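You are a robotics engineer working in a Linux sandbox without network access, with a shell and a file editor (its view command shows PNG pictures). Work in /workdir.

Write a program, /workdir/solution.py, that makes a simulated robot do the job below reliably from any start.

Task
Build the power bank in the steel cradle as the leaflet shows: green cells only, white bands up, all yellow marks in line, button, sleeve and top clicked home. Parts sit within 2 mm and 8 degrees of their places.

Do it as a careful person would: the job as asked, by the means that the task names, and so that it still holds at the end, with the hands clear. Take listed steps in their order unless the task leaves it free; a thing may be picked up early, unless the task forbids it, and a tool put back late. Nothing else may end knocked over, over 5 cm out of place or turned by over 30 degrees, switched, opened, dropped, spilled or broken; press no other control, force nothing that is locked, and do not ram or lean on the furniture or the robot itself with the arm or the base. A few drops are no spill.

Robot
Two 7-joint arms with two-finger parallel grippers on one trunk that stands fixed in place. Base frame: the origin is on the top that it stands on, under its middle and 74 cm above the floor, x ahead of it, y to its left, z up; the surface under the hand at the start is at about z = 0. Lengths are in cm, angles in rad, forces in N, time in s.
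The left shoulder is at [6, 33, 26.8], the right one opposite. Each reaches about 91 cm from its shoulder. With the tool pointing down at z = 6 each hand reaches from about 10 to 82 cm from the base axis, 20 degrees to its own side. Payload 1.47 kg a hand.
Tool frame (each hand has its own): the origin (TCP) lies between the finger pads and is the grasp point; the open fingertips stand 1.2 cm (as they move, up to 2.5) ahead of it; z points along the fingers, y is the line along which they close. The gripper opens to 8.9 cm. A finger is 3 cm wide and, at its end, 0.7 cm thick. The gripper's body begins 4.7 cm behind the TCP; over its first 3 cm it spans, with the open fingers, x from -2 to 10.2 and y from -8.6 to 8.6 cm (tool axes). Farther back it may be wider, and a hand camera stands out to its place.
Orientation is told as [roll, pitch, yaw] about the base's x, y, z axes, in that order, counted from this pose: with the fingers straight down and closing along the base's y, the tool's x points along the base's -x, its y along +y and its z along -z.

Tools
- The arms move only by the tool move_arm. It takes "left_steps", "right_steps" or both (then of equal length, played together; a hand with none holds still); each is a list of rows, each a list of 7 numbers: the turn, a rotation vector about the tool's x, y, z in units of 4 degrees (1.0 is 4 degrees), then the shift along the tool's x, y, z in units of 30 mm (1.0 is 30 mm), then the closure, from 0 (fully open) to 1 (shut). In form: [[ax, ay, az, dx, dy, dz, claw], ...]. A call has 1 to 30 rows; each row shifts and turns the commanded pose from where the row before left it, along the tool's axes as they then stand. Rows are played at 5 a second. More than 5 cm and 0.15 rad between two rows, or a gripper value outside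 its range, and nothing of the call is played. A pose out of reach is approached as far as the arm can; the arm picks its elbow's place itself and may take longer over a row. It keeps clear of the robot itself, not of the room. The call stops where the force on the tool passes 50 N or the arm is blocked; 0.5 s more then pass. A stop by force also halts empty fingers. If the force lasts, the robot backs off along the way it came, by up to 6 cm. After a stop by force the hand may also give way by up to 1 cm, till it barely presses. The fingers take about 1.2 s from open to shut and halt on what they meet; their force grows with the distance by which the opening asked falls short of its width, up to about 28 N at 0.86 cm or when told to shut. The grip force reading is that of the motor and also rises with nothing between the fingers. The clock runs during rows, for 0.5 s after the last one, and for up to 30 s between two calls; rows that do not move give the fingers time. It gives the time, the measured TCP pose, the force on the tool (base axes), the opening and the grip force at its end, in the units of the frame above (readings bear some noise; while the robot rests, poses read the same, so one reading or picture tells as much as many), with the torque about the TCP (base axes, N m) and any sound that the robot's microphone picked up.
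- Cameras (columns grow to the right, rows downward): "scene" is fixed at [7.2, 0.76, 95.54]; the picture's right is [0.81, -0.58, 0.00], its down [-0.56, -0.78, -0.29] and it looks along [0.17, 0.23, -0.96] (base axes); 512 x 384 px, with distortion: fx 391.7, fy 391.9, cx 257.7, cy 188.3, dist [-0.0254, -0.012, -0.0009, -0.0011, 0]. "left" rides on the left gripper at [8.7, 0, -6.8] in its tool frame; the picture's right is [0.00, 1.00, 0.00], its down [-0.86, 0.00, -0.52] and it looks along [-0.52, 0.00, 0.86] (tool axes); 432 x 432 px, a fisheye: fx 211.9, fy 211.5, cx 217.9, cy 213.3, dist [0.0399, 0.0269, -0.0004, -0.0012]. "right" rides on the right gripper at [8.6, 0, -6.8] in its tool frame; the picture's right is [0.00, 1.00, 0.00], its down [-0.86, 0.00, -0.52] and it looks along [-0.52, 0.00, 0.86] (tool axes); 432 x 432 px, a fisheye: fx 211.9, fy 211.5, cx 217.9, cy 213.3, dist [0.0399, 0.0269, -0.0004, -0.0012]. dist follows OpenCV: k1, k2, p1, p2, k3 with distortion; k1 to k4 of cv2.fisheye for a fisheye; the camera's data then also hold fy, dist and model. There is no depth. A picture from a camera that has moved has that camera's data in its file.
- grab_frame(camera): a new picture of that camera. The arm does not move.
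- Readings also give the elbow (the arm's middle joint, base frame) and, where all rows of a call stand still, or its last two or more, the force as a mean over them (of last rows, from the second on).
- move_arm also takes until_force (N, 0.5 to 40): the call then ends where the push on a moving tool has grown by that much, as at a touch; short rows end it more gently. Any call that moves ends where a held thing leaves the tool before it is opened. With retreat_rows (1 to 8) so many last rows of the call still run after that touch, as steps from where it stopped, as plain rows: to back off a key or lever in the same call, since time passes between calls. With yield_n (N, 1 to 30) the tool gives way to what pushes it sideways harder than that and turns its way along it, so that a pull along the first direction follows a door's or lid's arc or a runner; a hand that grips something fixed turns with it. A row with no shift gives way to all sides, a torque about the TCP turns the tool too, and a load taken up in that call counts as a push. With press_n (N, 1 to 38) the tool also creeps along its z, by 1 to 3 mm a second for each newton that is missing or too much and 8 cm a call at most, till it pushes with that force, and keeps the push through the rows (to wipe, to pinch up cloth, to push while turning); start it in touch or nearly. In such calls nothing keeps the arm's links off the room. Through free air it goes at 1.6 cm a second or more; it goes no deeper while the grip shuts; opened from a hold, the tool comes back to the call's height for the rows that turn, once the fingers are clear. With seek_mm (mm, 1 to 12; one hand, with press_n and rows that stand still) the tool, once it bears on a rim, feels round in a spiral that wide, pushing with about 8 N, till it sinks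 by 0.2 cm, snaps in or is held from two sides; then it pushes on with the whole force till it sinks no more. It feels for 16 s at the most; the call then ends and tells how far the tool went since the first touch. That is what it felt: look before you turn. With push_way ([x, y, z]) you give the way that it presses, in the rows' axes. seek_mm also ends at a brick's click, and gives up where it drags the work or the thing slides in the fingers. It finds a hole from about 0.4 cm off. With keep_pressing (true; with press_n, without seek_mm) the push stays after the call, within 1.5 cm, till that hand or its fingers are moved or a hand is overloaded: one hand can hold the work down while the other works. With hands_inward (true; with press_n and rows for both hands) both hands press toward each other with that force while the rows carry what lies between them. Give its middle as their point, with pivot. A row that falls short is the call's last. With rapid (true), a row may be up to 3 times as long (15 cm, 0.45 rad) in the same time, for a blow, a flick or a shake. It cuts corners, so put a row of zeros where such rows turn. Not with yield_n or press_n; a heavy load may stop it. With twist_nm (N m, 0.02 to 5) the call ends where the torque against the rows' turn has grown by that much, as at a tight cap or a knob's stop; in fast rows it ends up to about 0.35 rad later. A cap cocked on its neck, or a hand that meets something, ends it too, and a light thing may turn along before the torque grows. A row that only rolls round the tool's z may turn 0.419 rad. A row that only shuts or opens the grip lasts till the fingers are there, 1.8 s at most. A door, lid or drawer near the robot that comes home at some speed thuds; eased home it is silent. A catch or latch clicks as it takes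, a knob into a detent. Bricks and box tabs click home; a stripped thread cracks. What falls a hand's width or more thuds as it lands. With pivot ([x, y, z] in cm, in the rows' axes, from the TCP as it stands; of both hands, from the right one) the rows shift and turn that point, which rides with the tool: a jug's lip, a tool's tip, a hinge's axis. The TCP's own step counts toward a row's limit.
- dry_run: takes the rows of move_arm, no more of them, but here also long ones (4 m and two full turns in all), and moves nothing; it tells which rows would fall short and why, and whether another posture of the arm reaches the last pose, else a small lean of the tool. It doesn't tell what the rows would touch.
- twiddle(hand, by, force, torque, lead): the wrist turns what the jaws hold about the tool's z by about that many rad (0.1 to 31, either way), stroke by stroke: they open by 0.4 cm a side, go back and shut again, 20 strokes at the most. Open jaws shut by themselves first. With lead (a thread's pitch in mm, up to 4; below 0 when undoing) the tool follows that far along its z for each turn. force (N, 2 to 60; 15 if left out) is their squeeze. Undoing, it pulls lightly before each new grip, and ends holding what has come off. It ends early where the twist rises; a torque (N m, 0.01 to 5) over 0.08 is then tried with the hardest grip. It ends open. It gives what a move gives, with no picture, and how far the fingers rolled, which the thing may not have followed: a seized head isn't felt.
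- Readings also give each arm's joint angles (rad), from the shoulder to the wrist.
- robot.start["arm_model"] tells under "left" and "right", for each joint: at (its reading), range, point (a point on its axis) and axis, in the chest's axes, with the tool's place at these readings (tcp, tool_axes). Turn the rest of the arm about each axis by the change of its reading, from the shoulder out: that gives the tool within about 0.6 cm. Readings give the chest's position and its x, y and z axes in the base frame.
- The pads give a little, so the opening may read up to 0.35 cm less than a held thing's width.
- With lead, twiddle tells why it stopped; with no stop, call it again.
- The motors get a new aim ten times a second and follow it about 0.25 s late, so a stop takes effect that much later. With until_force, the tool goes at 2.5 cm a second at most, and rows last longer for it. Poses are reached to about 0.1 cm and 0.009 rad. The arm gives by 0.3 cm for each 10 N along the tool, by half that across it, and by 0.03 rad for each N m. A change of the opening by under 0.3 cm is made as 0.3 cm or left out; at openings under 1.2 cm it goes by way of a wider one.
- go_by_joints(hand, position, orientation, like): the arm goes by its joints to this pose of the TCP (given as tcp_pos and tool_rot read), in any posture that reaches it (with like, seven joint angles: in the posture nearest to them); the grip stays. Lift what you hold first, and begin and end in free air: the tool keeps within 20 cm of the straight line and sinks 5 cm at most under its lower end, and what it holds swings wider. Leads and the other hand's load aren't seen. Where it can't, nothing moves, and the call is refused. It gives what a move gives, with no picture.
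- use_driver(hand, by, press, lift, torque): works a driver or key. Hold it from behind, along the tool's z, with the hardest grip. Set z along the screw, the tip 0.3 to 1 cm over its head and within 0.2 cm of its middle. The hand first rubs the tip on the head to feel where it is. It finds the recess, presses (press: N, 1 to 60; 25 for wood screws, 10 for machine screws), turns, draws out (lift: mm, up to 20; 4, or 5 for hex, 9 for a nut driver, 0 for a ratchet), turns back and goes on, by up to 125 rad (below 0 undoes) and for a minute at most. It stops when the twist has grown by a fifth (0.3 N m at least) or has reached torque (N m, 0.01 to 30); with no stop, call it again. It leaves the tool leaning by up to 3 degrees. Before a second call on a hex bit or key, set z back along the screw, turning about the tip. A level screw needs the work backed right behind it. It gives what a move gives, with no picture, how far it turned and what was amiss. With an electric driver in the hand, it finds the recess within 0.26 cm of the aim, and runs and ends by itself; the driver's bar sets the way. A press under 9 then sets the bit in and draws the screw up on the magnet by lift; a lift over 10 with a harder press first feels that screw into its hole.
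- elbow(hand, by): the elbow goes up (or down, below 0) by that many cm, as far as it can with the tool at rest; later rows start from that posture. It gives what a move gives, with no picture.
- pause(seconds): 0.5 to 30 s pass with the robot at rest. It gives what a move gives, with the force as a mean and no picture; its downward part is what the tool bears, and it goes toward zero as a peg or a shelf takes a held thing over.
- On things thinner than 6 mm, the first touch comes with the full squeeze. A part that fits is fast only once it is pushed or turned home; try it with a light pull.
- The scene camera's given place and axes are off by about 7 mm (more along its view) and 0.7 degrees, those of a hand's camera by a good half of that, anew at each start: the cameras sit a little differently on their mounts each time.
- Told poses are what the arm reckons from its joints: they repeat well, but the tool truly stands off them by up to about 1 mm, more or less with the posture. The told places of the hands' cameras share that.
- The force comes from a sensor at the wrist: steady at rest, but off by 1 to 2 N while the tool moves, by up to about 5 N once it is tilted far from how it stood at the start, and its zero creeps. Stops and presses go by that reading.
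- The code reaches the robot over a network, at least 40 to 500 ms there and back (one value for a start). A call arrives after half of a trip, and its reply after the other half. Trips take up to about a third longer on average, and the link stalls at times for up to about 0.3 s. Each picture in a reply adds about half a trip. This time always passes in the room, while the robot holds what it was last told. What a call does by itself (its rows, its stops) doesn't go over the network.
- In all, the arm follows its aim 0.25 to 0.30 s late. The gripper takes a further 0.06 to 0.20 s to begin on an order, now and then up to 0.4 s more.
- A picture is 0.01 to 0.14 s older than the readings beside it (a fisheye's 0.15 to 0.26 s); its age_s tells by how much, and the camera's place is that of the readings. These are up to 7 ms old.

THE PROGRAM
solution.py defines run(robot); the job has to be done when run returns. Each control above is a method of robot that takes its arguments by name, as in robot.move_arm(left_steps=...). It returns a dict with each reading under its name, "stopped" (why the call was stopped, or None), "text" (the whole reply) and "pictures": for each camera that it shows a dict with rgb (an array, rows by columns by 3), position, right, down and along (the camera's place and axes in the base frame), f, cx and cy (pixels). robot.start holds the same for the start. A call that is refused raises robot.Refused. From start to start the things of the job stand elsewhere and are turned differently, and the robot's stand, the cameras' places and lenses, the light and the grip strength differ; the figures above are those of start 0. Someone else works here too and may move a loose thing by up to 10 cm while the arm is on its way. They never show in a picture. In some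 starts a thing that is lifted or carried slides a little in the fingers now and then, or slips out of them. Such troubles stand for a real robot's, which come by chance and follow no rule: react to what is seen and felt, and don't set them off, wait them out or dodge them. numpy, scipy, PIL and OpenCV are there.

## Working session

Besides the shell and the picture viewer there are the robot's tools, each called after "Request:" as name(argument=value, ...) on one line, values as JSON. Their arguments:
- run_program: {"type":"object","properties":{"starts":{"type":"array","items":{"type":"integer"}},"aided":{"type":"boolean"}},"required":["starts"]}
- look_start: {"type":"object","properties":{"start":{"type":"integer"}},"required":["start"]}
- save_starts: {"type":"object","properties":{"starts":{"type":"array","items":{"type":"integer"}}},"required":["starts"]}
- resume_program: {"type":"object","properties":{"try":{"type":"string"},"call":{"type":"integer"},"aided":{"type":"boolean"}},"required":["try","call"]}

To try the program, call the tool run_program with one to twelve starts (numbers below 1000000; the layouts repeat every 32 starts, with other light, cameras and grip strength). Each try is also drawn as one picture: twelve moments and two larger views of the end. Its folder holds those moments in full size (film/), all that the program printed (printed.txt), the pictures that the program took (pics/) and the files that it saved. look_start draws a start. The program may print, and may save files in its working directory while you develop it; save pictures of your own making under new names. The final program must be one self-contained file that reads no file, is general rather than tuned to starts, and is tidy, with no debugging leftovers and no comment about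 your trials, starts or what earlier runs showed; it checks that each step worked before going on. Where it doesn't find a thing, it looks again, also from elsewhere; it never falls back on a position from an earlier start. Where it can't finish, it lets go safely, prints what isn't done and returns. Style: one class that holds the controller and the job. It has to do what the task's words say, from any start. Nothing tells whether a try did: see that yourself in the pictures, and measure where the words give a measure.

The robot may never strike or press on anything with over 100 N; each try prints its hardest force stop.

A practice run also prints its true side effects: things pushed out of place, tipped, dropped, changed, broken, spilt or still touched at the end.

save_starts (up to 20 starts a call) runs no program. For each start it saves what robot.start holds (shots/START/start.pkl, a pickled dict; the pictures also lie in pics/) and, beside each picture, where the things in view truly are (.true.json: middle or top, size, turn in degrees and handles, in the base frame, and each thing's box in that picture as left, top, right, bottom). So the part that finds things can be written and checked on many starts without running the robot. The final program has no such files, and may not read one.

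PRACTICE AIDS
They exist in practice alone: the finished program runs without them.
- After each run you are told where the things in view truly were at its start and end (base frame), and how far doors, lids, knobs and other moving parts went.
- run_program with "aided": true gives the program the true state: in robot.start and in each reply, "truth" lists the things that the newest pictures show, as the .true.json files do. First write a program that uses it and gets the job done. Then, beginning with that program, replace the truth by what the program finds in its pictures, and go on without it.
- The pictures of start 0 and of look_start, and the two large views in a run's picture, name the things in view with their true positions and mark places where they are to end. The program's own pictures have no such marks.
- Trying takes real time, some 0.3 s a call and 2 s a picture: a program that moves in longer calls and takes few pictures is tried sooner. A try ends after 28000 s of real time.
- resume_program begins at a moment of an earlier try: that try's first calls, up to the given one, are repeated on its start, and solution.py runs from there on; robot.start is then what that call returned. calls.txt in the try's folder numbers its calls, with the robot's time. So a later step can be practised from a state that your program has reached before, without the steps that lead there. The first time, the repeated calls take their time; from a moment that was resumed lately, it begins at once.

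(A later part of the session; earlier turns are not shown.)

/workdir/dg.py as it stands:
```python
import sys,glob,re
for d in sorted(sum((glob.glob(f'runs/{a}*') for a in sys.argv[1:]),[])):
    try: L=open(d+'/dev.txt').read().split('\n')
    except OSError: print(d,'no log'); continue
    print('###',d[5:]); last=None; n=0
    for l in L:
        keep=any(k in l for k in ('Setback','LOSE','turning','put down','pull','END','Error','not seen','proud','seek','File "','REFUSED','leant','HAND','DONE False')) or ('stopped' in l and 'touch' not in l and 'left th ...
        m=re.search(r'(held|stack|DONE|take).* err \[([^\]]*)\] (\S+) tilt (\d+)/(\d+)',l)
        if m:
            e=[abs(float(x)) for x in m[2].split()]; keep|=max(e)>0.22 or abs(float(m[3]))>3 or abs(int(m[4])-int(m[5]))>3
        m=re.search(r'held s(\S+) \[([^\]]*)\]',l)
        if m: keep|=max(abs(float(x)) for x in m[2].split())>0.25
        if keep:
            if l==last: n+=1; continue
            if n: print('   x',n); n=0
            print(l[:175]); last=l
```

Request:
run_program(starts=[1016,1012,1000,1010,1022,1023], aided=true)

```text
start 1016: the program ran to its end; ended at 1494 s after 603 calls; force stops 0; side effects: none; picture: runs/022_start1016/film.png
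truly, at the start (base frame, cm): black cell shell middle [22.1, 36.5, 1.8], turned -169.0 degrees; green cell middle [17.7, 16.2, 3.3], turned -78.0 degrees; green cell middle [37.3, 15.1, 3.3], turned -163.0 degrees; green cell middle [40.9, 20.7, 3.3], turned -102.0 degrees; green cell middle [41.7, 33.9, 3.3], turned 160.0 degrees; white contact cap middle [15.1, 28.3, 0.8], turned 0.0 degrees; blue charge board middle [3.1, 20.1, 0.8], turned 176.0 degrees; orange button middle [20.8, 19.6, 0.6], turned -83.0 degrees; teal sleeve middle [38.6, 46.9, 2.7], turned -134.0 degrees; black top cap middle [21.6, 47.2, 0.6], turned 121.0 degrees; rusty cell middle [33.4, 9.0, 3.8], turned -90.0 degrees; steel cradle middle [32.6, 27.0, 1.2], turned -90.0 degrees; yellow test plug middle [34.1, 2.6, 0.6], turned -90.0 degrees; wooden cell stand middle [29.1, 9.0, 1.1], turned -90.0 degrees; bench meter middle [46.1, -13.5, 4.0], turned -90.0 degrees; yellow test plug middle [34.1, -8.6, 0.6], turned -90.0 degrees
truly, at the end (base frame, cm): black cell shell middle [32.6, 27.0, 3.4], turned -90.0 degrees; blue charge board middle [32.6, 26.9, 9.4], turned -91.0 degrees; orange button middle [31.8, 26.9, 9.8], turned -145.0 degrees; teal sleeve middle [32.6, 27.0, 6.9], turned 180.0 degrees; black top cap middle [32.6, 27.0, 9.7], turned -91.0 degrees
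stack 11 setbacks 10

start 1012: the program ran to its end; ended at 2172 s after 562 calls; force stops 0; side effects: none; picture: runs/022_start1012/film.png
truly, at the start (base frame, cm): black cell shell middle [10.1, 58.5, 1.8], turned 62.0 degrees; green cell middle [38.0, 40.2, 3.3], turned 26.0 degrees; green cell middle [39.8, 35.4, 3.3], turned 30.0 degrees; green cell middle [16.8, 31.3, 3.3], turned -7.0 degrees; green cell middle [39.5, 27.6, 3.3], turned -125.0 degrees; white contact cap middle [16.7, 48.9, 0.8], turned -108.0 degrees; blue charge board middle [26.0, 54.0, 0.8], turned -31.0 degrees; orange button middle [4.8, 40.7, 0.6], turned 145.0 degrees; teal sleeve middle [31.1, 32.1, 2.7], turned 60.0 degrees; black top cap middle [16.7, 37.6, 0.6], turned -25.0 degrees; bench meter middle [41.1, 1.5, 4.0], turned -90.0 degrees; bench supply middle [41.1, -12.0, 4.0], turned -90.0 degrees; yellow test plug middle [29.1, 6.4, 0.6], turned -90.0 degrees; blue test plug middle [29.1, 1.6, 0.6], turned -90.0 degrees; wiring chart middle [57.0, -12.0, 14.0], turned -90.0 degrees; yellow test plug middle [29.2, 17.6, 0.6], turned -90.0 degrees
truly, at the end (base frame, cm): black cell shell middle [27.7, 42.0, 3.4], turned -90.0 degrees; green cell middle [28.7, 41.0, 5.2], turned 23.0 degrees; green cell middle [26.6, 43.2, 5.2], turned -43.0 degrees; green cell middle [26.6, 41.0, 5.2], turned -99.0 degrees; white contact cap middle [27.8, 42.1, 8.5], turned -91.0 degrees; blue charge board middle [27.7, 42.2, 9.5], turned -91.0 degrees; orange button middle [4.8, 40.7, 0.6], turned 145.0 degrees; teal sleeve middle [31.1, 32.1, 2.7], turned 60.0 degrees; black top cap middle [16.7, 37.6, 0.6], turned -25.0 degrees; steel cradle middle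 [27.6, 42.0, 1.2], turned -90.0 degrees; phone tester middle [41.1, -25.5, 4.7], turned -90.0 degrees
stack 8 setbacks 31

start 1000: the program ran to its end; ended at 1212 s after 576 calls; force stops 0; side effects: none; picture: runs/022_start1000/film.png
truly, at the start (base frame, cm): black cell shell middle [34.5, 36.4, 1.8], turned -81.0 degrees; green cell middle [36.8, 18.3, 3.3], turned 106.0 degrees; green cell middle [9.5, 23.7, 3.3], turned -171.0 degrees; green cell middle [15.0, 39.3, 3.3], turned 107.0 degrees; green cell middle [41.3, 17.6, 3.3], turned 36.0 degrees; white contact cap middle [16.7, 23.3, 0.8], turned 136.0 degrees; blue charge board middle [5.0, 11.0, 0.8], turned 67.0 degrees; orange button middle [23.3, 21.9, 0.6], turned 102.0 degrees; teal sleeve middle [42.0, 35.2, 2.7], turned 100.0 degrees; black top cap middle [25.0, 40.2, 0.6], turned -15.0 degrees; rusty cell middle [33.4, 9.0, 3.8], turned -90.0 degrees; power bank leaflet middle [56.9, 32.1, 13.3], turned -91.0 degrees; yellow test plug middle [34.1, 2.6, 0.6], turned -90.0 degrees; wooden cell stand middle [29.1, 9.0, 1.1], turned -90.0 degrees; steel cradle middle [32.6, 27.0, 1.2], turned -90.0 degrees; bench meter middle [46.1, -13.5, 4.0], turned -90.0 degrees
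truly, at the end (base frame, cm): black cell shell middle [32.6, 27.0, 3.4], turned -90.0 degrees; blue charge board middle [32.5, 27.1, 9.4], turned -90.0 degrees; orange button middle [31.7, 27.1, 9.8], turned 12.0 degrees; teal sleeve middle [32.6, 27.0, 6.9], turned 90.0 degrees; black top cap middle [32.6, 27.0, 9.7], turned -90.0 degrees; power bank leaflet middle [56.9, 32.1, 13.3], turned -91.0 degrees
stack 11 setbacks 2

start 1010: the program ran to its end; ended at 908 s after 464 calls; force stops 0; side effects: none; picture: runs/022_start1010/film.png
truly, at the start (base frame, cm): black cell shell middle [8.4, 46.6, 1.8], turned 18.0 degrees; green cell middle [2.0, 23.7, 3.3], turned -129.0 degrees; green cell middle [19.6, 40.9, 3.3], turned -2.0 degrees; green cell middle [42.7, 23.0, 3.3], turned 71.0 degrees; green cell middle [19.6, 7.9, 3.3], turned 109.0 degrees; white contact cap middle [22.6, 35.4, 0.8], turned 118.0 degrees; blue charge board middle [25.1, 50.1, 0.8], turned -23.0 degrees; orange button middle [24.9, 42.2, 0.6], turned 113.0 degrees; teal sleeve middle [21.6, 27.5, 2.7], turned -152.0 degrees; black top cap middle [38.9, 47.1, 0.6], turned 89.0 degrees; power bank leaflet middle [57.8, 35.7, 13.3], turned -88.0 degrees; bench meter middle [46.1, -3.5, 4.0], turned -90.0 degrees; steel cradle middle [32.6, 37.0, 1.2], turned -90.0 degrees; yellow test plug middle [34.1, 1.4, 0.6], turned -90.0 degrees; blue test plug middle [34.1, -3.4, 0.6], turned -90.0 degrees; rusty cell middle [33.4, 19.0, 3.8], turned -90.0 degrees
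truly, at the end (base frame, cm): black cell shell middle [32.6, 37.0, 3.4], turned -90.0 degrees; blue charge board middle [32.6, 37.0, 9.4], turned -90.0 degrees; orange button middle [31.8, 37.0, 9.8], turned -156.0 degrees; teal sleeve middle [32.6, 37.0, 6.9], turned -180.0 degrees; black top cap middle [32.6, 37.0, 9.7], turned -90.0 degrees; rusty cell middle [33.4, 19.0, 3.8], turned -90.0 degrees; phone tester middle [46.1, -30.5, 4.7], turned -90.0 degrees
stack 11 setbacks 0

start 1022: the program ran to its end; ended at 1286 s after 617 calls; force stops 0; side effects: none; picture: runs/022_start1022/film.png
truly, at the start (base frame, cm): black cell shell middle [27.0, 17.6, 1.8], turned -83.0 degrees; green cell middle [33.9, 33.4, 3.3], turned 122.0 degrees; green cell middle [17.2, 15.5, 3.3], turned 63.0 degrees; green cell middle [13.9, 22.7, 3.3], turned -31.0 degrees; green cell middle [21.7, -4.3, 3.3], turned 22.0 degrees; white contact cap middle [1.9, 22.6, 0.8], turned -142.0 degrees; blue charge board middle [26.4, 48.1, 0.8], turned 38.0 degrees; orange button middle [33.6, 2.3, 0.6], turned -48.0 degrees; teal sleeve middle [23.3, 39.8, 2.7], turned -4.0 degrees; black top cap middle [31.8, 40.1, 0.6], turned -62.0 degrees; power bank leaflet middle [47.6, 28.9, 13.3], turned -89.0 degrees; bench meter middle [36.1, -13.5, 4.0], turned -90.0 degrees; rusty cell middle [23.4, 9.0, 3.8], turned -90.0 degrees; yellow test plug middle [24.1, 2.6, 0.6], turned -90.0 degrees; wooden cell stand middle [19.1, 9.0, 1.1], turned -90.0 degrees; yellow test plug middle [24.1, -8.6, 0.6], turned -90.0 degrees
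truly, at the end (base frame, cm): black cell shell middle [22.6, 27.0, 3.4], turned -90.0 degrees; blue charge board middle [22.7, 26.9, 9.4], turned -89.0 degrees; orange button middle [21.9, 26.9, 9.8], turned -19.0 degrees; teal sleeve middle [22.6, 27.0, 6.9], turned 90.0 degrees; black top cap middle [22.6, 27.0, 9.7], turned -89.0 degrees; power bank leaflet middle [47.6, 28.9, 13.3], turned -89.0 degrees; wiring chart middle [52.0, -27.0, 14.0], turned -90.0 degrees; phone tester middle [36.1, -40.5, 4.7], turned -90.0 degrees; bench supply middle [36.1, -27.0, 4.0], turned -90.0 degrees
stack 11 setbacks 1

start 1023: the program ran to its end; ended at 1162 s after 512 calls; force stops 0; side effects: none; picture: runs/022_start1023/film.png
truly, at the start (base frame, cm): black cell shell middle [13.6, 62.3, 1.8], turned 156.0 degrees; green cell middle [22.5, 47.0, 3.3], turned 2.0 degrees; green cell middle [53.3, 22.3, 3.3], turned -29.0 degrees; green cell middle [12.1, 45.8, 3.3], turned -148.0 degrees; green cell middle [39.1, 34.5, 3.3], turned -131.0 degrees; white contact cap middle [12.7, 22.3, 0.8], turned -43.0 degrees; blue charge board middle [18.0, 53.4, 0.8], turned -52.0 degrees; orange button middle [30.2, 64.8, 0.6], turned -18.0 degrees; teal sleeve middle [38.7, 60.3, 2.7], turned 40.0 degrees; black top cap middle [42.6, 49.7, 0.6], turned 101.0 degrees; bench meter middle [46.1, 6.5, 4.0], turned -90.0 degrees; wiring chart middle [62.0, -7.0, 14.0], turned -90.0 degrees; bench supply middle [46.1, -7.0, 4.0], turned -90.0 degrees; blue test plug middle [34.1, 6.6, 0.6], turned -90.0 degrees; blue test plug middle [34.1, -4.6, 0.6], turned -90.0 degrees; yellow test plug middle [34.1, 11.4, 0.6], turned -90.0 degrees
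truly, at the end (base frame, cm): black cell shell middle [32.6, 47.0, 3.4], turned -90.0 degrees; blue charge board middle [32.6, 46.9, 9.4], turned -90.0 degrees; orange button middle [31.8, 46.9, 9.8], turned -53.0 degrees; teal sleeve middle [32.6, 47.0, 6.9], turned 0.0 degrees; black top cap middle [32.6, 47.0, 9.7], turned -90.0 degrees
stack 11 setbacks 3
```

```bash
cd /workdir; python3 dg.py 022_start1016 022_start1000 022_start1010 022_start1022 022_start1023 | grep -v "HAND\|put down\|^\[.*LOSE.* 0 " | cut -c1-165; python3 dg.py 022_start1012 | cut -c1-165 | head -30
```

```text
### 022_start1000
Setback: the cell slipped out of the fingers.
[100 t226 p23]   turning left cell err [-0.13  0.09 -0.05] 0.0 tilt 0/0 lean -30 -> -30 w 1.8 worth 0.6 room 1.5 q5 -0.0 cpu 14.1
[125 t295 p28] LOSE cell [-12.46 -17.54   3.25] 2 cell err [-15.71   5.61  -0.05] 0.0 tilt 0/0
[160 t370 p36]   turning left cell err [-0.1  -0.01 -0.05] 0.0 tilt 0/0 lean -40 -> -40 w 1.8 worth 0.1 room 1.2 q5 -0.0 cpu 29.7
[181 t444 p40] REFUSED go_by_joints it found no way there; nothing moved [ 0.53 -0.34 -0.08  2.59  0.86  0.45  0.76] [ 0.99 -0.46 -0.51  2.74  1.62 -0.01  1.71]
[182 t447 p40] REFUSED go_by_joints it found no way there; nothing moved [ 0.95 -0.2  -0.07  2.48  1.4  -0.04  1.41] [ 1.48 -0.08 -0.15  2.39  1.87 -0.56  2.11]
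[232 t544 p49]   turning left cell err [ 0.   -0.05 -0.03] 0.0 tilt 90/90 lean -20 -> 70 w 1.8 worth 6.1 room 3.7 q5 -0.3 cpu 1.8
[346 t776 p72]   turning right board err [-0.11  0.15 -0.05] 0.0 tilt 0/0 lean 0 -> 0 w 1.5 worth -0.4 room 1.0 q5 -0.8 cpu 6.6
[386 t863 p81] LOSE board [ 14.59 -23.07   0.75] 4 board err [ 0.02  0.   -0.05] -0.4 tilt 0/0
Setback: the board is not where it was.
[574 t1212 p111] END 11 cpu 399 MB 855 mount [ 0.1  -0.09  0.26]
### 022_start1010
[180 t357 p35]   turning left cell err [-0.07 -0.03 -0.05] 0.0 tilt 0/0 lean -20 -> -20 w 1.8 worth -0.2 room 0.9 q5 2.4 cpu 29.1
[180 t357 p35]   turning right cell err [-0.07 -0.03 -0.05] 0.0 tilt 0/0 lean -30 -> -30 w 1.8 worth -1.0 room 0.3 q5 -0.8 cpu 33.1
[205 t463 p39] REFUSED go_by_joints it found no way there; nothing moved [-2.49 -0.88 -0.25  2.83  1.46 -0.66 -2.39] [-2.43 -0.76  0.19  2.88  0.92 -0.26 -2.67]
[207 t475 p39] REFUSED go_by_joints it found no way there; nothing moved [-1.82 -1.31  0.49  2.75  1.16 -0.45 -1.54] [-1.73 -1.64  0.73  2.72  0.66  0.   -1.87]
[254 t566 p48]   turning left cap err [-0.11  0.01 -0.  ] -0.5 tilt 0/0 lean 10 -> 10 w 4.45 worth -0.6 room 1.6 q5 2.5 cpu 10.0
[254 t566 p48]   turning right cap err [-0.11  0.01 -0.  ] -0.5 tilt 0/0 lean 0 -> 0 w 4.45 worth -0.6 room 0.6 q5 -0.9 cpu 5.3
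[389 t804 p73] REFUSED go_by_joints it found no way there; nothing moved [ 1.39 -0.51 -0.66  2.83  1.65 -0.36 -2.58] [ 1.27 -0.15 -0.7   2.6   1.19  0.16 -2.31]
[389 t804 p73] REFUSED go_by_joints it found no way there; nothing moved [ 1.39 -0.51 -0.66  2.83  1.65 -0.36 -2.58] [ 0.86 -0.56 -0.42  2.81  1.11  0.11 -2.31]
[460 t908 p83] END 11 cpu 394 MB 854 mount [ 0.13 -0.03  0.64]
### 022_start1016
Setback: there is no free route for the arm.
[184 t462 p38] REFUSED go_by_joints it found no way there; nothing moved [-0.36 -0.35  0.76  2.73 -1.53 -0.28  1.53] [-0.21 -0.4   0.49  2.77 -0.74  0.19  1.62]
[202 t495 p41]   turning left cap err [ 0.06  0.02 -0.  ] 0.2 tilt 0/0 lean 60 -> 60 w 4.45 worth -5.5 room -0.7 q5 -0.6 cpu 9.1
[202 t495 p41]   turning right cap err [ 0.06  0.02 -0.  ] 0.2 tilt 0/0 lean 50 -> 50 w 4.45 worth -5.1 room -0.6 q5 0.6 cpu 9.7
[202 t495 p41] == pull left cap err [ 0.06  0.02 -0.  ] 0.2 tilt 0/0 [ -1.26 -17.57   0.45] cost 2.0 room 1.0 [ 4.62 -1.91  0.  ]
[212 t552 p42] LOSE cap [ -1.26 -17.75   0.45] 8 cap err [ 0.05 -0.16  0.  ] 0.2 tilt 0/0
[215 t555 p43]   pulled [(array([ -1.11, -17.  ,   0.8 ]), 0)]
[219 t571 p44]   turning left cap err [0.06 0.01 0.  ] -0.6 tilt 0/0 lean 50 -> 50 w 4.45 worth -4.0 room -0.3 q5 0.3 cpu 10.8
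[219 t571 p44]   turning right cap err [0.06 0.01 0.  ] -0.6 tilt 0/0 lean -10 -> -10 w 4.45 worth -3.5 room -0.3 q5 0.1 cpu 12.9
[219 t571 p44] == pull left cap err [0.06 0.01 0.  ] -0.6 tilt 0/0 [ -1.02 -16.99   0.45] cost 4.0 room 1.0 [5. 0. 0.]
[230 t628 p45] LOSE cap [ -1.05 -17.06   0.45] 3 cap err [ 0.03 -0.07  0.  ] -0.4 tilt 0/0
[233 t632 p46]   pulled [(array([ -1.09, -15.53,   0.8 ]), 0)]
[237 t646 p47]   turning left cap err [ 0.01 -0.01  0.  ] 0.0 tilt 0/0 lean 0 -> 0 w 4.45 worth -2.3 room 0.2 q5 -2.3 cpu 12.8
[237 t646 p47]   turning right cap err [ 0.01 -0.01  0.  ] 0.0 tilt 0/0 lean 0 -> 0 w 4.45 worth -1.5 room 0.2 q5 -0.0 cpu 12.8
[237 t646 p47] == pull left cap err [ 0.01 -0.01  0.  ] 0.0 tilt 0/0 [ -1.09 -15.53   0.45] cost 2.1 room 1.0 [3.54 3.54 0.  ]
[247 t702 p48] LOSE cap [ -1.04 -15.53   0.45] 3 cap err [ 0.06 -0.01  0.  ] -0.2 tilt 0/0
[250 t706 p49]   pulled [(array([ -4.2 , -11.82,   0.8 ]), 0)]
[254 t718 p50]   turning left cap err [ 0.07 -0.04 -0.  ] -0.0 tilt 0/0 lean 0 -> 0 w 4.45 worth -0.8 room 1.7 q5 -2.3 cpu 12.6
[254 t718 p50]   turning right cap err [ 0.07 -0.04 -0.  ] -0.0 tilt 0/0 lean 0 -> 0 w 4.45 worth -0.1 room 1.7 q5 -0.0 cpu 10.4
[346 t970 p67]     go_by_joints  tcp [ 1.31 -8.63 72.12]  F [-0.8  0.6  0.3] op 4.03 ['the left forearm leant on something, up to 41 N', 'hardest press of base, trun
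[350 t985 p67]     go_by_joints  tcp [ 28.65 -63.25  47.01]  F [-0.6 -0.1  0.6] op 4.03 ['the left upper arm leant on something, up to 141 N', 'hardest press of base
[350 t985 p67] REFUSED go_by_joints it found no way there; nothing moved [-1.64  0.63 -2.22  2.13  2.5  -0.12  0.68] [-2.76 -1.16  0.03  2.62  1.79 -1.37  1.42]
Setback: there is no free route for the arm.
   x 8
[525 t1343 p94]   turning left top err [-0.03  0.03 -0.05] 0.5 tilt 0/0 lean 0 -> 0 w 5.0 worth 0.0 room 0.9 q5 0.3 cpu 5.6
[601 t1494 p107] END 11 cpu 825 MB 882 mount [-0.13 -0.15  0.14]
### 022_start1022
[255 t562 p46]   turning right cap err [0.01 0.07 0.  ] 0.2 tilt 0/0 lean -40 -> -40 w 4.45 worth -2.6 room 1.3 q5 -2.1 cpu 15.2
[255 t562 p46]   turning left cap err [0.01 0.07 0.  ] 0.2 tilt 0/0 lean 60 -> 60 w 4.45 worth -1.5 room 1.3 q5 -0.4 cpu 13.3
[282 t647 p50]     go_by_joints  tcp [  8.1  -12.66  15.02] foot 12.52 F [-0.6  0.4  0.3] op 4.44 ['the left upper arm leant on something, up to 53 N', 'hardest pres
[324 t737 p56] REFUSED go_by_joints it found no way there; nothing moved [ 1.66 -0.27 -0.67  2.45 -0.94  0.24 -0.84] [ 1.82  0.11 -1.23  2.25 -1.55 -0.46 -0.08]
[345 t766 p59]   turning left board err [ 0.18  0.16 -0.05] -0.3 tilt 0/0 lean -10 -> -10 w 2.6 worth 0.6 room 2.8 q5 0.6 cpu 2.4
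[358 t797 p61] LOSE board [-21.14   3.87   0.76] 8 board err [ 1.61  4.95 -0.05] -19.4 tilt 0/0
Setback: the board is not where it was.
[372 t826 p62]   turning left board err [ 0.03 -0.   -0.05] 0.3 tilt 0/0 lean 30 -> 30 w 2.6 worth 0.7 room 1.3 q5 -0.3 cpu 1.1
[533 t1117 p89]   turning left top err [ 0.02 -0.03 -0.05] -0.1 tilt 0/0 lean 0 -> 0 w 5.0 worth 1.1 room 3.0 q5 -0.2 cpu 2.6
[616 t1285 p102] END 11 cpu 392 MB 855 mount [ 0.19 -0.22 -0.22]
### 022_start1023
[116 t286 p25] REFUSED go_by_joints it found no way there; nothing moved [ 0.09 -0.61 -0.5   2.8   2.01 -0.7  -1.59] [ 0.03 -0.29 -0.29  2.8   1.44 -0.2  -1.5 ]
[116 t286 p25] REFUSED go_by_joints it found no way there; nothing moved [ 0.09 -0.61 -0.5   2.8   2.01 -0.7  -1.59] [-0.03 -0.55 -0.24  2.78  1.46 -0.09 -1.44]
[117 t289 p25] REFUSED go_by_joints it found no way there; nothing moved [ 0.19 -0.58 -0.62  2.83  1.95 -0.68 -1.64] [ 0.25 -0.47 -0.43  2.91  1.31 -0.13 -1.29]
[119 t295 p25] REFUSED go_by_joints it found no way there; nothing moved [-0.01 -0.67 -0.69  2.69  1.73 -0.62 -1.54] [ 0.01 -0.45 -0.53  2.89  1.23 -0.17 -1.42]
Setback: there is no free route for the arm.
[122 t304 p25] REFUSED go_by_joints it found no way there; nothing moved [ 0.14 -0.63 -0.58  2.78  1.48 -0.36 -1.92] [-0.14 -0.6  -0.32  2.76  0.7   0.35 -2.32]
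[141 t341 p28] LOSE sleeve [-13.35   6.11   2.69] 8 sleeve err [ 9.1 -0.2  0. ] -4.7 tilt 0/0
[213 t507 p44]   turning left cap err [0.07 0.03 0.  ] -0.1 tilt 0/0 lean 0 -> 0 w 4.45 worth -0.4 room 1.3 q5 2.5 cpu 11.0
[213 t507 p44]   turning right cap err [0.07 0.03 0.  ] -0.1 tilt 0/0 lean -30 -> -30 w 4.45 worth -1.0 room 0.9 q5 0.7 cpu 16.0
[352 t822 p71]   turning left sleeve err [ 0.07 -0.01  0.01] -0.5 tilt 0/0 lean 30 -> 30 w 5.0 worth 1.0 room 4.0 q5 0.3 cpu 5.5
[402 t935 p82]   held s0.72 [-0.03  0.04  0.5 ] [0.   0.72 0.05] sleeve err [ 0.1   0.01 -0.03] 0.0 tilt 1/0
[423 t979 p84]   turning left top err [ 0.03  0.03 -0.05] -0.2 tilt 0/0 lean 20 -> 20 w 5.0 worth 0.3 room 1.1 q5 0.5 cpu 3.4
Setback: the fingers met something beside the top.
[435 t1009 p86]   turning left top err [ 0.03  0.06 -0.05] 0.0 tilt 0/0 lean 20 -> 20 w 5.0 worth 0.1 room 4.0 q5 0.4 cpu 4.1
Setback: the top slipped out of the fingers.
[507 t1161 p99] END 11 cpu 330 MB 858 mount [-0.14  0.05  1.01]
### 022_start1012
[1 t9 p0] HAND left
[152 t363 p33]   turning left cell err [ 0.05 -0.11 -0.05] 0.0 tilt 0/0 lean -30 -> -30 w 1.8 worth -0.1 room 0.6 q5 0.2 cpu 31.6
[152 t363 p33]   turning right cell err [ 0.05 -0.11 -0.05] 0.0 tilt 0/0 lean -20 -> -20 w 1.8 worth -0.3 room 0.6 q5 0.3 cpu 28.9
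[176 t452 p37] LOSE cell [-18.47   6.07   3.26] 0 cell err [-17.41   4.93  -1.95] 0.0 tilt 0/0
[178 t454 p38]   put down [-17.84   6.77  11.63] [(array([1.03, 1.15, 5.2 ]), 0), (array([-1.07,  1.15,  5.21]), 0), (array([-18.47,   6.25,   3.31]), 0), (array([ 1
[291 t698 p60]   turning NONE left button err [ 0.02 -0.21 -0.05] 0.0 tilt 0/0 [  1.25 -22.98   0.56] cpu 19.1
[291 t698 p60]   turning NONE right button err [ 0.02 -0.21 -0.05] 0.0 tilt 0/0 [  1.25 -22.98   0.56] cpu 12.4
[291 t698 p60] LOSE button [  1.25 -22.98   0.56] 8 button err [ 0.02 -0.21 -0.05] 0.0 tilt 0/0
Setback: neither hand can get at the button.
[297 t744 p62]   turning NONE left button err [ 0.07 -0.13 -0.06] 0.0 tilt 0/0 [  1.29 -22.9    0.55] cpu 27.8
[297 t744 p62]   turning NONE right button err [ 0.07 -0.13 -0.06] 0.0 tilt 0/0 [  1.29 -22.9    0.55] cpu 12.6
[297 t744 p62] LOSE button [  1.29 -22.9    0.55] 2 button err [ 0.07 -0.13 -0.06] 0.0 tilt 0/0
Setback: neither hand can get at the button.
[304 t788 p64]   turning NONE left button err [-0.   -0.06 -0.06] 0.0 tilt 0/0 [  1.21 -22.83   0.55] cpu 13.9
[304 t788 p64]   turning NONE right button err [-0.   -0.06 -0.06] 0.0 tilt 0/0 [  1.21 -22.83   0.55] cpu 9.7
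[304 t788 p64] LOSE button [  1.21 -22.83   0.55] 2 button err [-0.   -0.06 -0.06] 0.0 tilt 0/0
Setback: neither hand can get at the button.
[311 t835 p66]   turning NONE left button err [ 0.03 -0.08 -0.06] 0.0 tilt 0/0 [  1.26 -22.86   0.55] cpu 18.7
[311 t835 p66]   turning NONE right button err [ 0.03 -0.08 -0.06] 0.0 tilt 0/0 [  1.26 -22.86   0.55] cpu 13.6
[311 t835 p66] LOSE button [  1.26 -22.86   0.55] 2 button err [ 0.03 -0.08 -0.06] 0.0 tilt 0/0
Setback: neither hand can get at the button.
[318 t881 p68]   turning NONE left button err [ 0.05 -0.13 -0.06] 0.0 tilt 0/0 [  1.23 -22.9    0.55] cpu 27.5
[318 t881 p68]   turning NONE right button err [ 0.05 -0.13 -0.06] 0.0 tilt 0/0 [  1.23 -22.9    0.55] cpu 12.6
[318 t881 p68] LOSE button [  1.23 -22.9    0.55] 2 button err [ 0.05 -0.13 -0.06] 0.0 tilt 0/0
Setback: neither hand can get at the button.
[328 t936 p71]   turning NONE left button err [ 0.01 -0.07 -0.02] 0.0 tilt 90/0 [  1.17 -22.83   0.59] cpu 3.4
[328 t936 p71]   turning NONE right button err [ 0.01 -0.07 -0.02] 0.0 tilt 90/0 [  1.17 -22.83   0.59] cpu 1.9
[328 t936 p71] LOSE button [  1.17 -22.83   0.59] 3 button err [ 0.01 -0.07 -0.02] 0.0 tilt 90/0
Setback: neither hand can get at the button.
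```

```bash
cd /workdir && ls && wc -l src/*.py && cat src/m0.py src/m0c.py src/init.py
```

```text
G.pkl
all
body.py
cam.py
cover.py
dev.py
dg.py
ed.py
ev.py
gaps.py
geo.py
kin.py
lay.py
lib.py
mk.py
mk_test.py
mont.py
ov.py
pics
rp.py
runs
shots
solution.py
src
src_v15
src_v19
start0
t_reach.py
t_self.py
tcol.py
td.py
td2.py
tgeo.py
tmp_a.py
tmp_b.py
tmp_c.py
tmp_e.py
tv.py
v
x1.py
x2.py
x3.py
x4.py
x5.py
x6.py
x7.py
x8.py
   27 src/init.py
   84 src/m0.py
   28 src/m0b.py
  111 src/m0c.py
  357 src/m1.py
  165 src/m2.py
  273 src/m3.py
  500 src/m4.py
  167 src/m5.py
 1712 total
import itertools
from types import SimpleNamespace as Record

import cv2
import numpy as np
from scipy.spatial.transform import Rotation

UP = np.array([0.0, 0.0, 1.0])
TOOL_DOWN = np.diag([-1.0, 1.0, -1.0])
FULL_OPENING = 8.88
OTHER = {"left": "right", "right": "left"}

# Capsules of the left arm standing upright (link, from, to, radius); the right arm mirrors it.
ARM_CAPSULES = [
    (0, (0, 0, 3), (0, 0, 26.8), 5.0), (1, (0, 0, 26.8), (0, -6, 26.8), 4.8),
    (2, (0, -8, 26.8), (0, -8, 36.5), 4.7), (2, (0, -8, 36.5), (0, 0, 36.5), 4.7),
    (2, (0, 0, 36.5), (0, 0, 44), 4.7), (3, (0, 0, 45), (5.25, -3, 56.1), 4.5),
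    (3, (5.25, -3, 56.1), (5.25, 5, 56.1), 4.4), (4, (5.25, 7.5, 56.1), (-2.5, 7.5, 64), 4.3),
    (4, (-2.5, 7.5, 64), (-2.5, 0, 64), 4.3), (4, (-2.5, 0, 64), (-2.5, 0, 71), 4.2),
    (5, (-2.5, 0, 72), (-2.5, 0, 76), 4.0), (5, (-2.5, 0, 76), (-2.5, 6, 85), 3.2),
    (5, (-2.5, 6, 85), (-2.5, 6, 90.4), 3.6), (6, (-2.5, 4.5, 90.4), (-2.5, -2, 90.4), 4.2),
    (6, (-2.5, -2, 90.4), (-10.1, 0, 88.5), 4.2), (6, (-10.1, 0, 88.5), (-10.1, 0, 101), 4.0)]
MAST_CAPSULES = [((0, 0, 2), (0, 0, 4), 5.0), ((-8, 0, 10), (7, 0, 10), 2.6),
                 ((2, 0, 10), (-15.5, 0, 68), 2.5), ((-17, 0, 72), (-17, 0, 83), 7.0)]
# The zone round an arm's foot, with its flange and plugs, that the robot keeps its hands out of.
FOOT_CAPSULES = [((1.7, 0, 5.5), (-2.7, 0, 5.5), 6.1), ((0.9, 0, 10), (-2.2, 0, 10), 6.0),
                 ((0.9, 0, 15), (-0.9, 0, 15), 5.9)]


def pose(position=(0, 0, 0), turn=(0, 0, 0)):
    """4 x 4 transform from a position and a rotation vector or matrix."""
    T = np.eye(4)
    T[:3, :3] = turn if np.ndim(turn) == 2 else Rotation.from_rotvec(turn).as_matrix()
    T[:3, 3] = position
    return T


def flat_pose(x, y, yaw=0.0, z=0.0):
    return pose((x, y, z), (0, 0, yaw))


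def inverse(T):
    return pose(-T[:3, :3].T @ T[:3, 3], T[:3, :3].T)


def apply(T, points):
    return np.asarray(points, float) @ T[:3, :3].T + T[:3, 3]


def turn_between(A, B):
    """Rotation vector that takes pose A's axes to B's, in A's axes."""
    return Rotation.from_matrix(A[:3, :3].T @ B[:3, :3]).as_rotvec()


def yaw_of(T):
    return np.arctan2(T[1, 0], T[0, 0])


def wrap(angle):
    return (angle + np.pi) % (2 * np.pi) - np.pi


def spin(axis, angles):
    """Rotation matrices about one axis for an array of angles."""
    K = np.cross(np.eye(3), axis)
    a = np.asarray(angles)[..., None, None]
    return np.eye(3) + np.sin(a) * K + (1 - np.cos(a)) * (K @ K)


def beads(start, end, radius):
    """A capsule as a row of spheres [x, y, z, radius]."""
    count = int(np.linalg.norm(np.subtract(end, start)) / (0.8 * radius)) + 2
    return np.column_stack([np.linspace(start, end, count), np.full(count, radius)])


def tip_ahead(opening):
    """How far the fingertips stand ahead of the TCP; the fingers swing on 5.5 cm links."""
    return np.sqrt(5.5 ** 2 - (opening / 2 - 0.9) ** 2) - 2.94


class Setback(Exception):
    """A step did not work out; the message says what was seen or felt."""




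def block(x, y, low, high, half_x, half_y):
    return prism(x, y, low, high, half_x, half_y)


def sign(spots, beside, normals, size, colour, contrast):
    """Patches that stand out from what lies beside them and so tell which way round a thing is."""
    return Record(spots=np.array(spots, float), beside=np.array(beside, float), size=size,
                  normals=np.array(normals, float), mix=np.array(colour) / contrast)


def yellow_mark(y, z, size, contrast, normal=UP):
    return sign([(-0.2, y, z), (0.2, y, z)], [(-1.2, y, z), (1.2, y, z)], [normal] * 2, size,
                (0, 1, -1), contrast)


def white_band(radius, z, plain_z):
    ring = Rotation.from_rotvec(np.outer(np.arange(12) * np.pi / 6, UP)).apply((1, 0, 0))
    return sign(radius * ring + z * UP, radius * ring + plain_z * UP, ring, 0.45, (0, 1, 1), 0.2)


def hollows(spots, beside, normal, size):
    return sign(spots, beside, [normal] * len(spots), size, (-1, 0, 0), 0.25)


def kind(name, solids, lines=(), marks=(), signs=(), colour=None, fill=0.9, height=None,
         sides=1, same_sides=False, lies_down=False, count=1, clear=0.8, tube=False, cover=(), **handling):
    """What a thing looks like. sides: how often its outline repeats in a full turn (0: round)."""
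    body = solids[0]
    height = height or max(solid.high for solid in solids)
    middle = pose((0, 0, height / 2))
    quarters = [flat_pose(0, 0, k * np.pi / 2) for k in range(1 if same_sides else 4)]
    over = middle @ pose(turn=(np.pi, 0, 0)) @ inverse(middle)
    rests = [(np.eye(4), 2 * np.pi / sides if sides else 0)]
    if lies_down:
        rests.append((pose(turn=(np.pi / 2, 0, 0)), np.pi))
    inner = body.middle + body.half * list(itertools.product((-0.6, -0.2, 0.2, 0.6), repeat=3))
    if tube:
        inner[:, :2] *= 0.93 * body.half[0] / np.abs(inner[:, :2]).max(1, keepdims=True)
    return Record(
        cover=Record(solids=cover), clear=clear, inner=inner, name=name, solids=list(solids), lines=list(lines), marks=list(marks), signs=signs,
        colour=np.array(colour or [(0, 0)] * 3), fill=fill, height=height, round=not sides,
        count=count, rests=rests, middle=middle[:3, 3], quarters=quarters,
        twins=quarters + [over @ quarter for quarter in quarters] * bool(signs and handling),
        hull=np.vstack([np.insert(s.ring, 2, z, axis=1) for s in solids for z in (s.low, s.high)]),
        **handling)


# Colours are ranges of brightness, redness and blueness, as logarithms relative to the table.
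ANY, GREY_RED, GREY_BLUE = (-9, 9), (-0.16, 0.08), (0.06, 0.45)
CRADLE = kind("cradle", [prism(0, 0, 0, 1.6, 4.76, corner=0.75), prism(0, 0, 1.6, 2.45, 3.16)],
              [flat(0, 0, 2.45, 2.7)], [flat(0, -4, 1.6, 0.7, 0.3)], [yellow_mark(-4, 1.6, 0.6, 0.25)],
              colour=[(-1.3, 0.5), GREY_RED, GREY_BLUE], sides=4, clear=0.65)
SHELL = kind("shell", [prism(0, 0, 0, 2.55, 2.47, corner=0.38), prism(0, 0, 2.55, 3.55, 2.27)],
             lines=[flat(0, 0, 3.55, 2.08)], marks=[prism(0, -2.5, 1.1, 2.35, 0.5, 0.02)],
             signs=[yellow_mark(-2.5, 1.6, 1.0, 0.2, (0, -1, 0))],
             colour=[(-9, -1.2), (-0.27, 9), (-0.05, 9)], clear=0.62, height=3.6, sides=4, lies_down=True,
             width=5.0, hold=(0, 0, 1.6))
CELL = kind("cell", [disc(0, 0, 0, 6.4, 0.88)], [flat(0, 0, 6.4, 0.52, corner=0.52)],
            [disc(0, 0, 5.43, 5.89, 0.89)], [white_band(0.89, 5.66, 4.6)],
            colour=[ANY, (-9, -0.2), (-9, -0.1)], height=6.5, sides=0, same_sides=True,
            lies_down=True, count=4, width=1.8, hold=(0, 0, 5.2))
CAP = kind("cap", [prism(0, 0, 0, 0.9, 2.23, corner=0.2)],
           [flat(0.7, 0, 0.9, 0.3, 1.3), flat(-0.7, 0, 0.9, 0.3, 1.3)], [flat(0, -2.08, 0.9, 0.5, 0.15)],
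           [yellow_mark(-2.05, 0.9, 0.35, 0.08)], colour=[(-0.45, 9), GREY_RED, (0.05, 0.45)],
           fill=0.8, sides=2, width=4.45, hold=(0, 0, 0.15))
SOCKETS = prism(-0.4, 0.85, 0.2, 1.5, 1.28, 0.76, 0.2)
BOARD = kind("board", [prism(0, 0, 0, 0.14, 1.9, corner=0.3), SOCKETS],
             [flat(1.4, 1.4, 0.14, 0.2, corner=0.2), flat(-1.4, -1.4, 0.14, 0.2, corner=0.2)],
             [flat(0, -1.74, 0.14, 0.5, 0.18)], [yellow_mark(-1.72, 0.14, 0.36, 0.2)],
             colour=[ANY, (-9, -0.09), (0.27, 9)], fill=0.55, cover=[SOCKETS], width=2.6, hold=(-0.4, 0.85, 0.6))
BUTTON = kind("button", [disc(0, 0, 0, 1.02, 0.59)],
              signs=[hollows([(0, 0, 0)] * 2, [(0.44, 0, 0), (0, 0.44, 0)], -UP, 0.5)],
              colour=[ANY, (0.25, 9), (-9, -0.1)], height=1.1, sides=0, same_sides=True,
              lies_down=True, width=1.2, hold=(0, 0, 0.2))
SLEEVE = kind("sleeve", [prism(0, 0, 0, 5.32, 2.5, corner=0.44)], [flat(0, 0, 5.32, 2.33, corner=0.28)],
              colour=[ANY, (-9, -0.35), (-0.1, 0.35)], fill=0.7, tube=True, clear=0.75, height=5.4, sides=4, same_sides=True,
              lies_down=True, width=5.0, hold=(0, 0, 3.4))
TOP = kind("top", [prism(0, 0, 0.45, 1.08, 2.5, corner=0.44), prism(0, 0, 0, 0.45, 2.29, corner=0.2)],
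           [flat(-0.4, 0.86, 1.08, 1.45, 0.89), flat(0, -0.78, 1.08, 0.75, corner=0.75)],
           [flat(0, -2.1, 1.08, 0.62, 0.2)], [yellow_mark(-2.1, 1.08, 0.4, 0.2)],
           colour=[(-1.7, -0.4), GREY_RED, GREY_BLUE], fill=0.5, height=1.1,
           width=5.0, hold=(0, 0, 0.3))
PARTS = [SHELL, CELL, CAP, BOARD, BUTTON, SLEEVE, TOP]

# The fixed bench, in the cradle's frame: two walls, the cell stand with its rusty cell, instruments.
BENCH = kind("bench", [block(-33.3, 0, 0, 150, 5, 150), block(0, 42, 0, 150, 150, 5),
                       block(18, -3.5, 0, 2.2, 2, 10.8), block(18, 0.8, 0, 7.1, 0.9, 0.9),
                       block(54, 13.5, 0, 9.4, 19.5, 5.5), block(54, 29.4, 0, 28, 21, 7.8)])
LEAFLET = kind("leaflet", [block(0, 0.15, 0, 29.5, 21, 0.15), block(0, 0, 9, 30, 21, 1.2)])
LEAFLET_LEAN = 0.44


def step(part, on, seat, rim, let_go=None, turns=(0,), click=False, fingertips=None):
    """A step of the leaflet. Heights are those of the part's foot: where it would meet a rim and
    where it is let go. fingertips: their opening, if the part is pushed home after letting go."""
    return Record(kind=part, on=on, seat=pose(seat), rim=rim, let_go=let_go or seat[2],
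                  turns=np.radians(turns), click=click, fingertips=fingertips)


STEPS = [
    step(SHELL, CRADLE, (0, 0, 1.6), 2.45),
    *(step(CELL, SHELL, (x, y, 1.9), 5.2, 3.6, range(0, 360, 45))
      for x, y in itertools.product((1.05, -1.05), repeat=2)),
    step(CAP, SHELL, (0, 0, 7.7), 8.4),
    step(BOARD, CAP, (0, 0, 8.65), 9.3),
    step(BUTTON, BOARD, (0, -0.78, 9.2), 9.7, 9.35, (90,), click=True),
    step(SLEEVE, CAP, (0, 0, 4.2), 8.7, 4.35, (0, 90, 180, 270), click=True, fingertips=4.2),
    step(TOP, SLEEVE, (0, 0, 9.1), 9.9, 9.55, click=True, fingertips=3.7)]
CLEAR_HEIGHT = 8.5

SELF_GAP = 3.3  # cm that the links keep from each other
FINGER_LEEWAY = 1.3  # cm by which the fingers may come nearer
LEAST_ROOM = -0.7  # cm of the safety margins that may be used up where there is no other way
FOREARM_ROLL = 2.62  # rad; beyond it the robot swings the elbow out by itself
MOUNT_SPREAD = np.array([0.3, 0.3, 0.4, 0.006, 0.006, 0.006])
JOINT_WEIGHTS = np.array([1, 1, 1, 1, 0.7, 0.7, 0.35])


class PowerBankBuilder:
    """Drives the arms, keeps a model of the bench from the hand cameras and builds the power bank."""

    def __init__(self, robot):
        self.robot, self.state = robot, dict(robot.start)
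        self.random = np.random.default_rng(0)
        self.hand, self.claw = "left", {"left": 0.0, "right": 0.0}
        self.arms = {hand: self.read_arm(hand) for hand in self.claw}
        self.mounts = {hand: np.eye(4) for hand in self.claw}
        self.views_taken, self.table_colour = {hand: 0 for hand in self.claw}, {}
        self.fixtures, self.stack, self.loose, self.landmarks, self.held = [], [], [], [], None
        self.tumbled, self.failed_grips, self.clicks, self.sweeps = set(), [], 0, 0
        self.last_view, self.lens, self.viewpoints = {}, {}, []
        self.patches, self.unseen = np.zeros((0, 3)), np.zeros(0)
        self.leaflet_lines = np.array(list(itertools.product(np.arange(13, 18.1, 0.25), np.radians(np.arange(-4, 5)))))
        self.leaflet_shifts = np.arange(-7, 7.1, 0.5)
        self.leaflet_scores = np.zeros((len(self.leaflet_lines), len(self.leaflet_shifts)))
```

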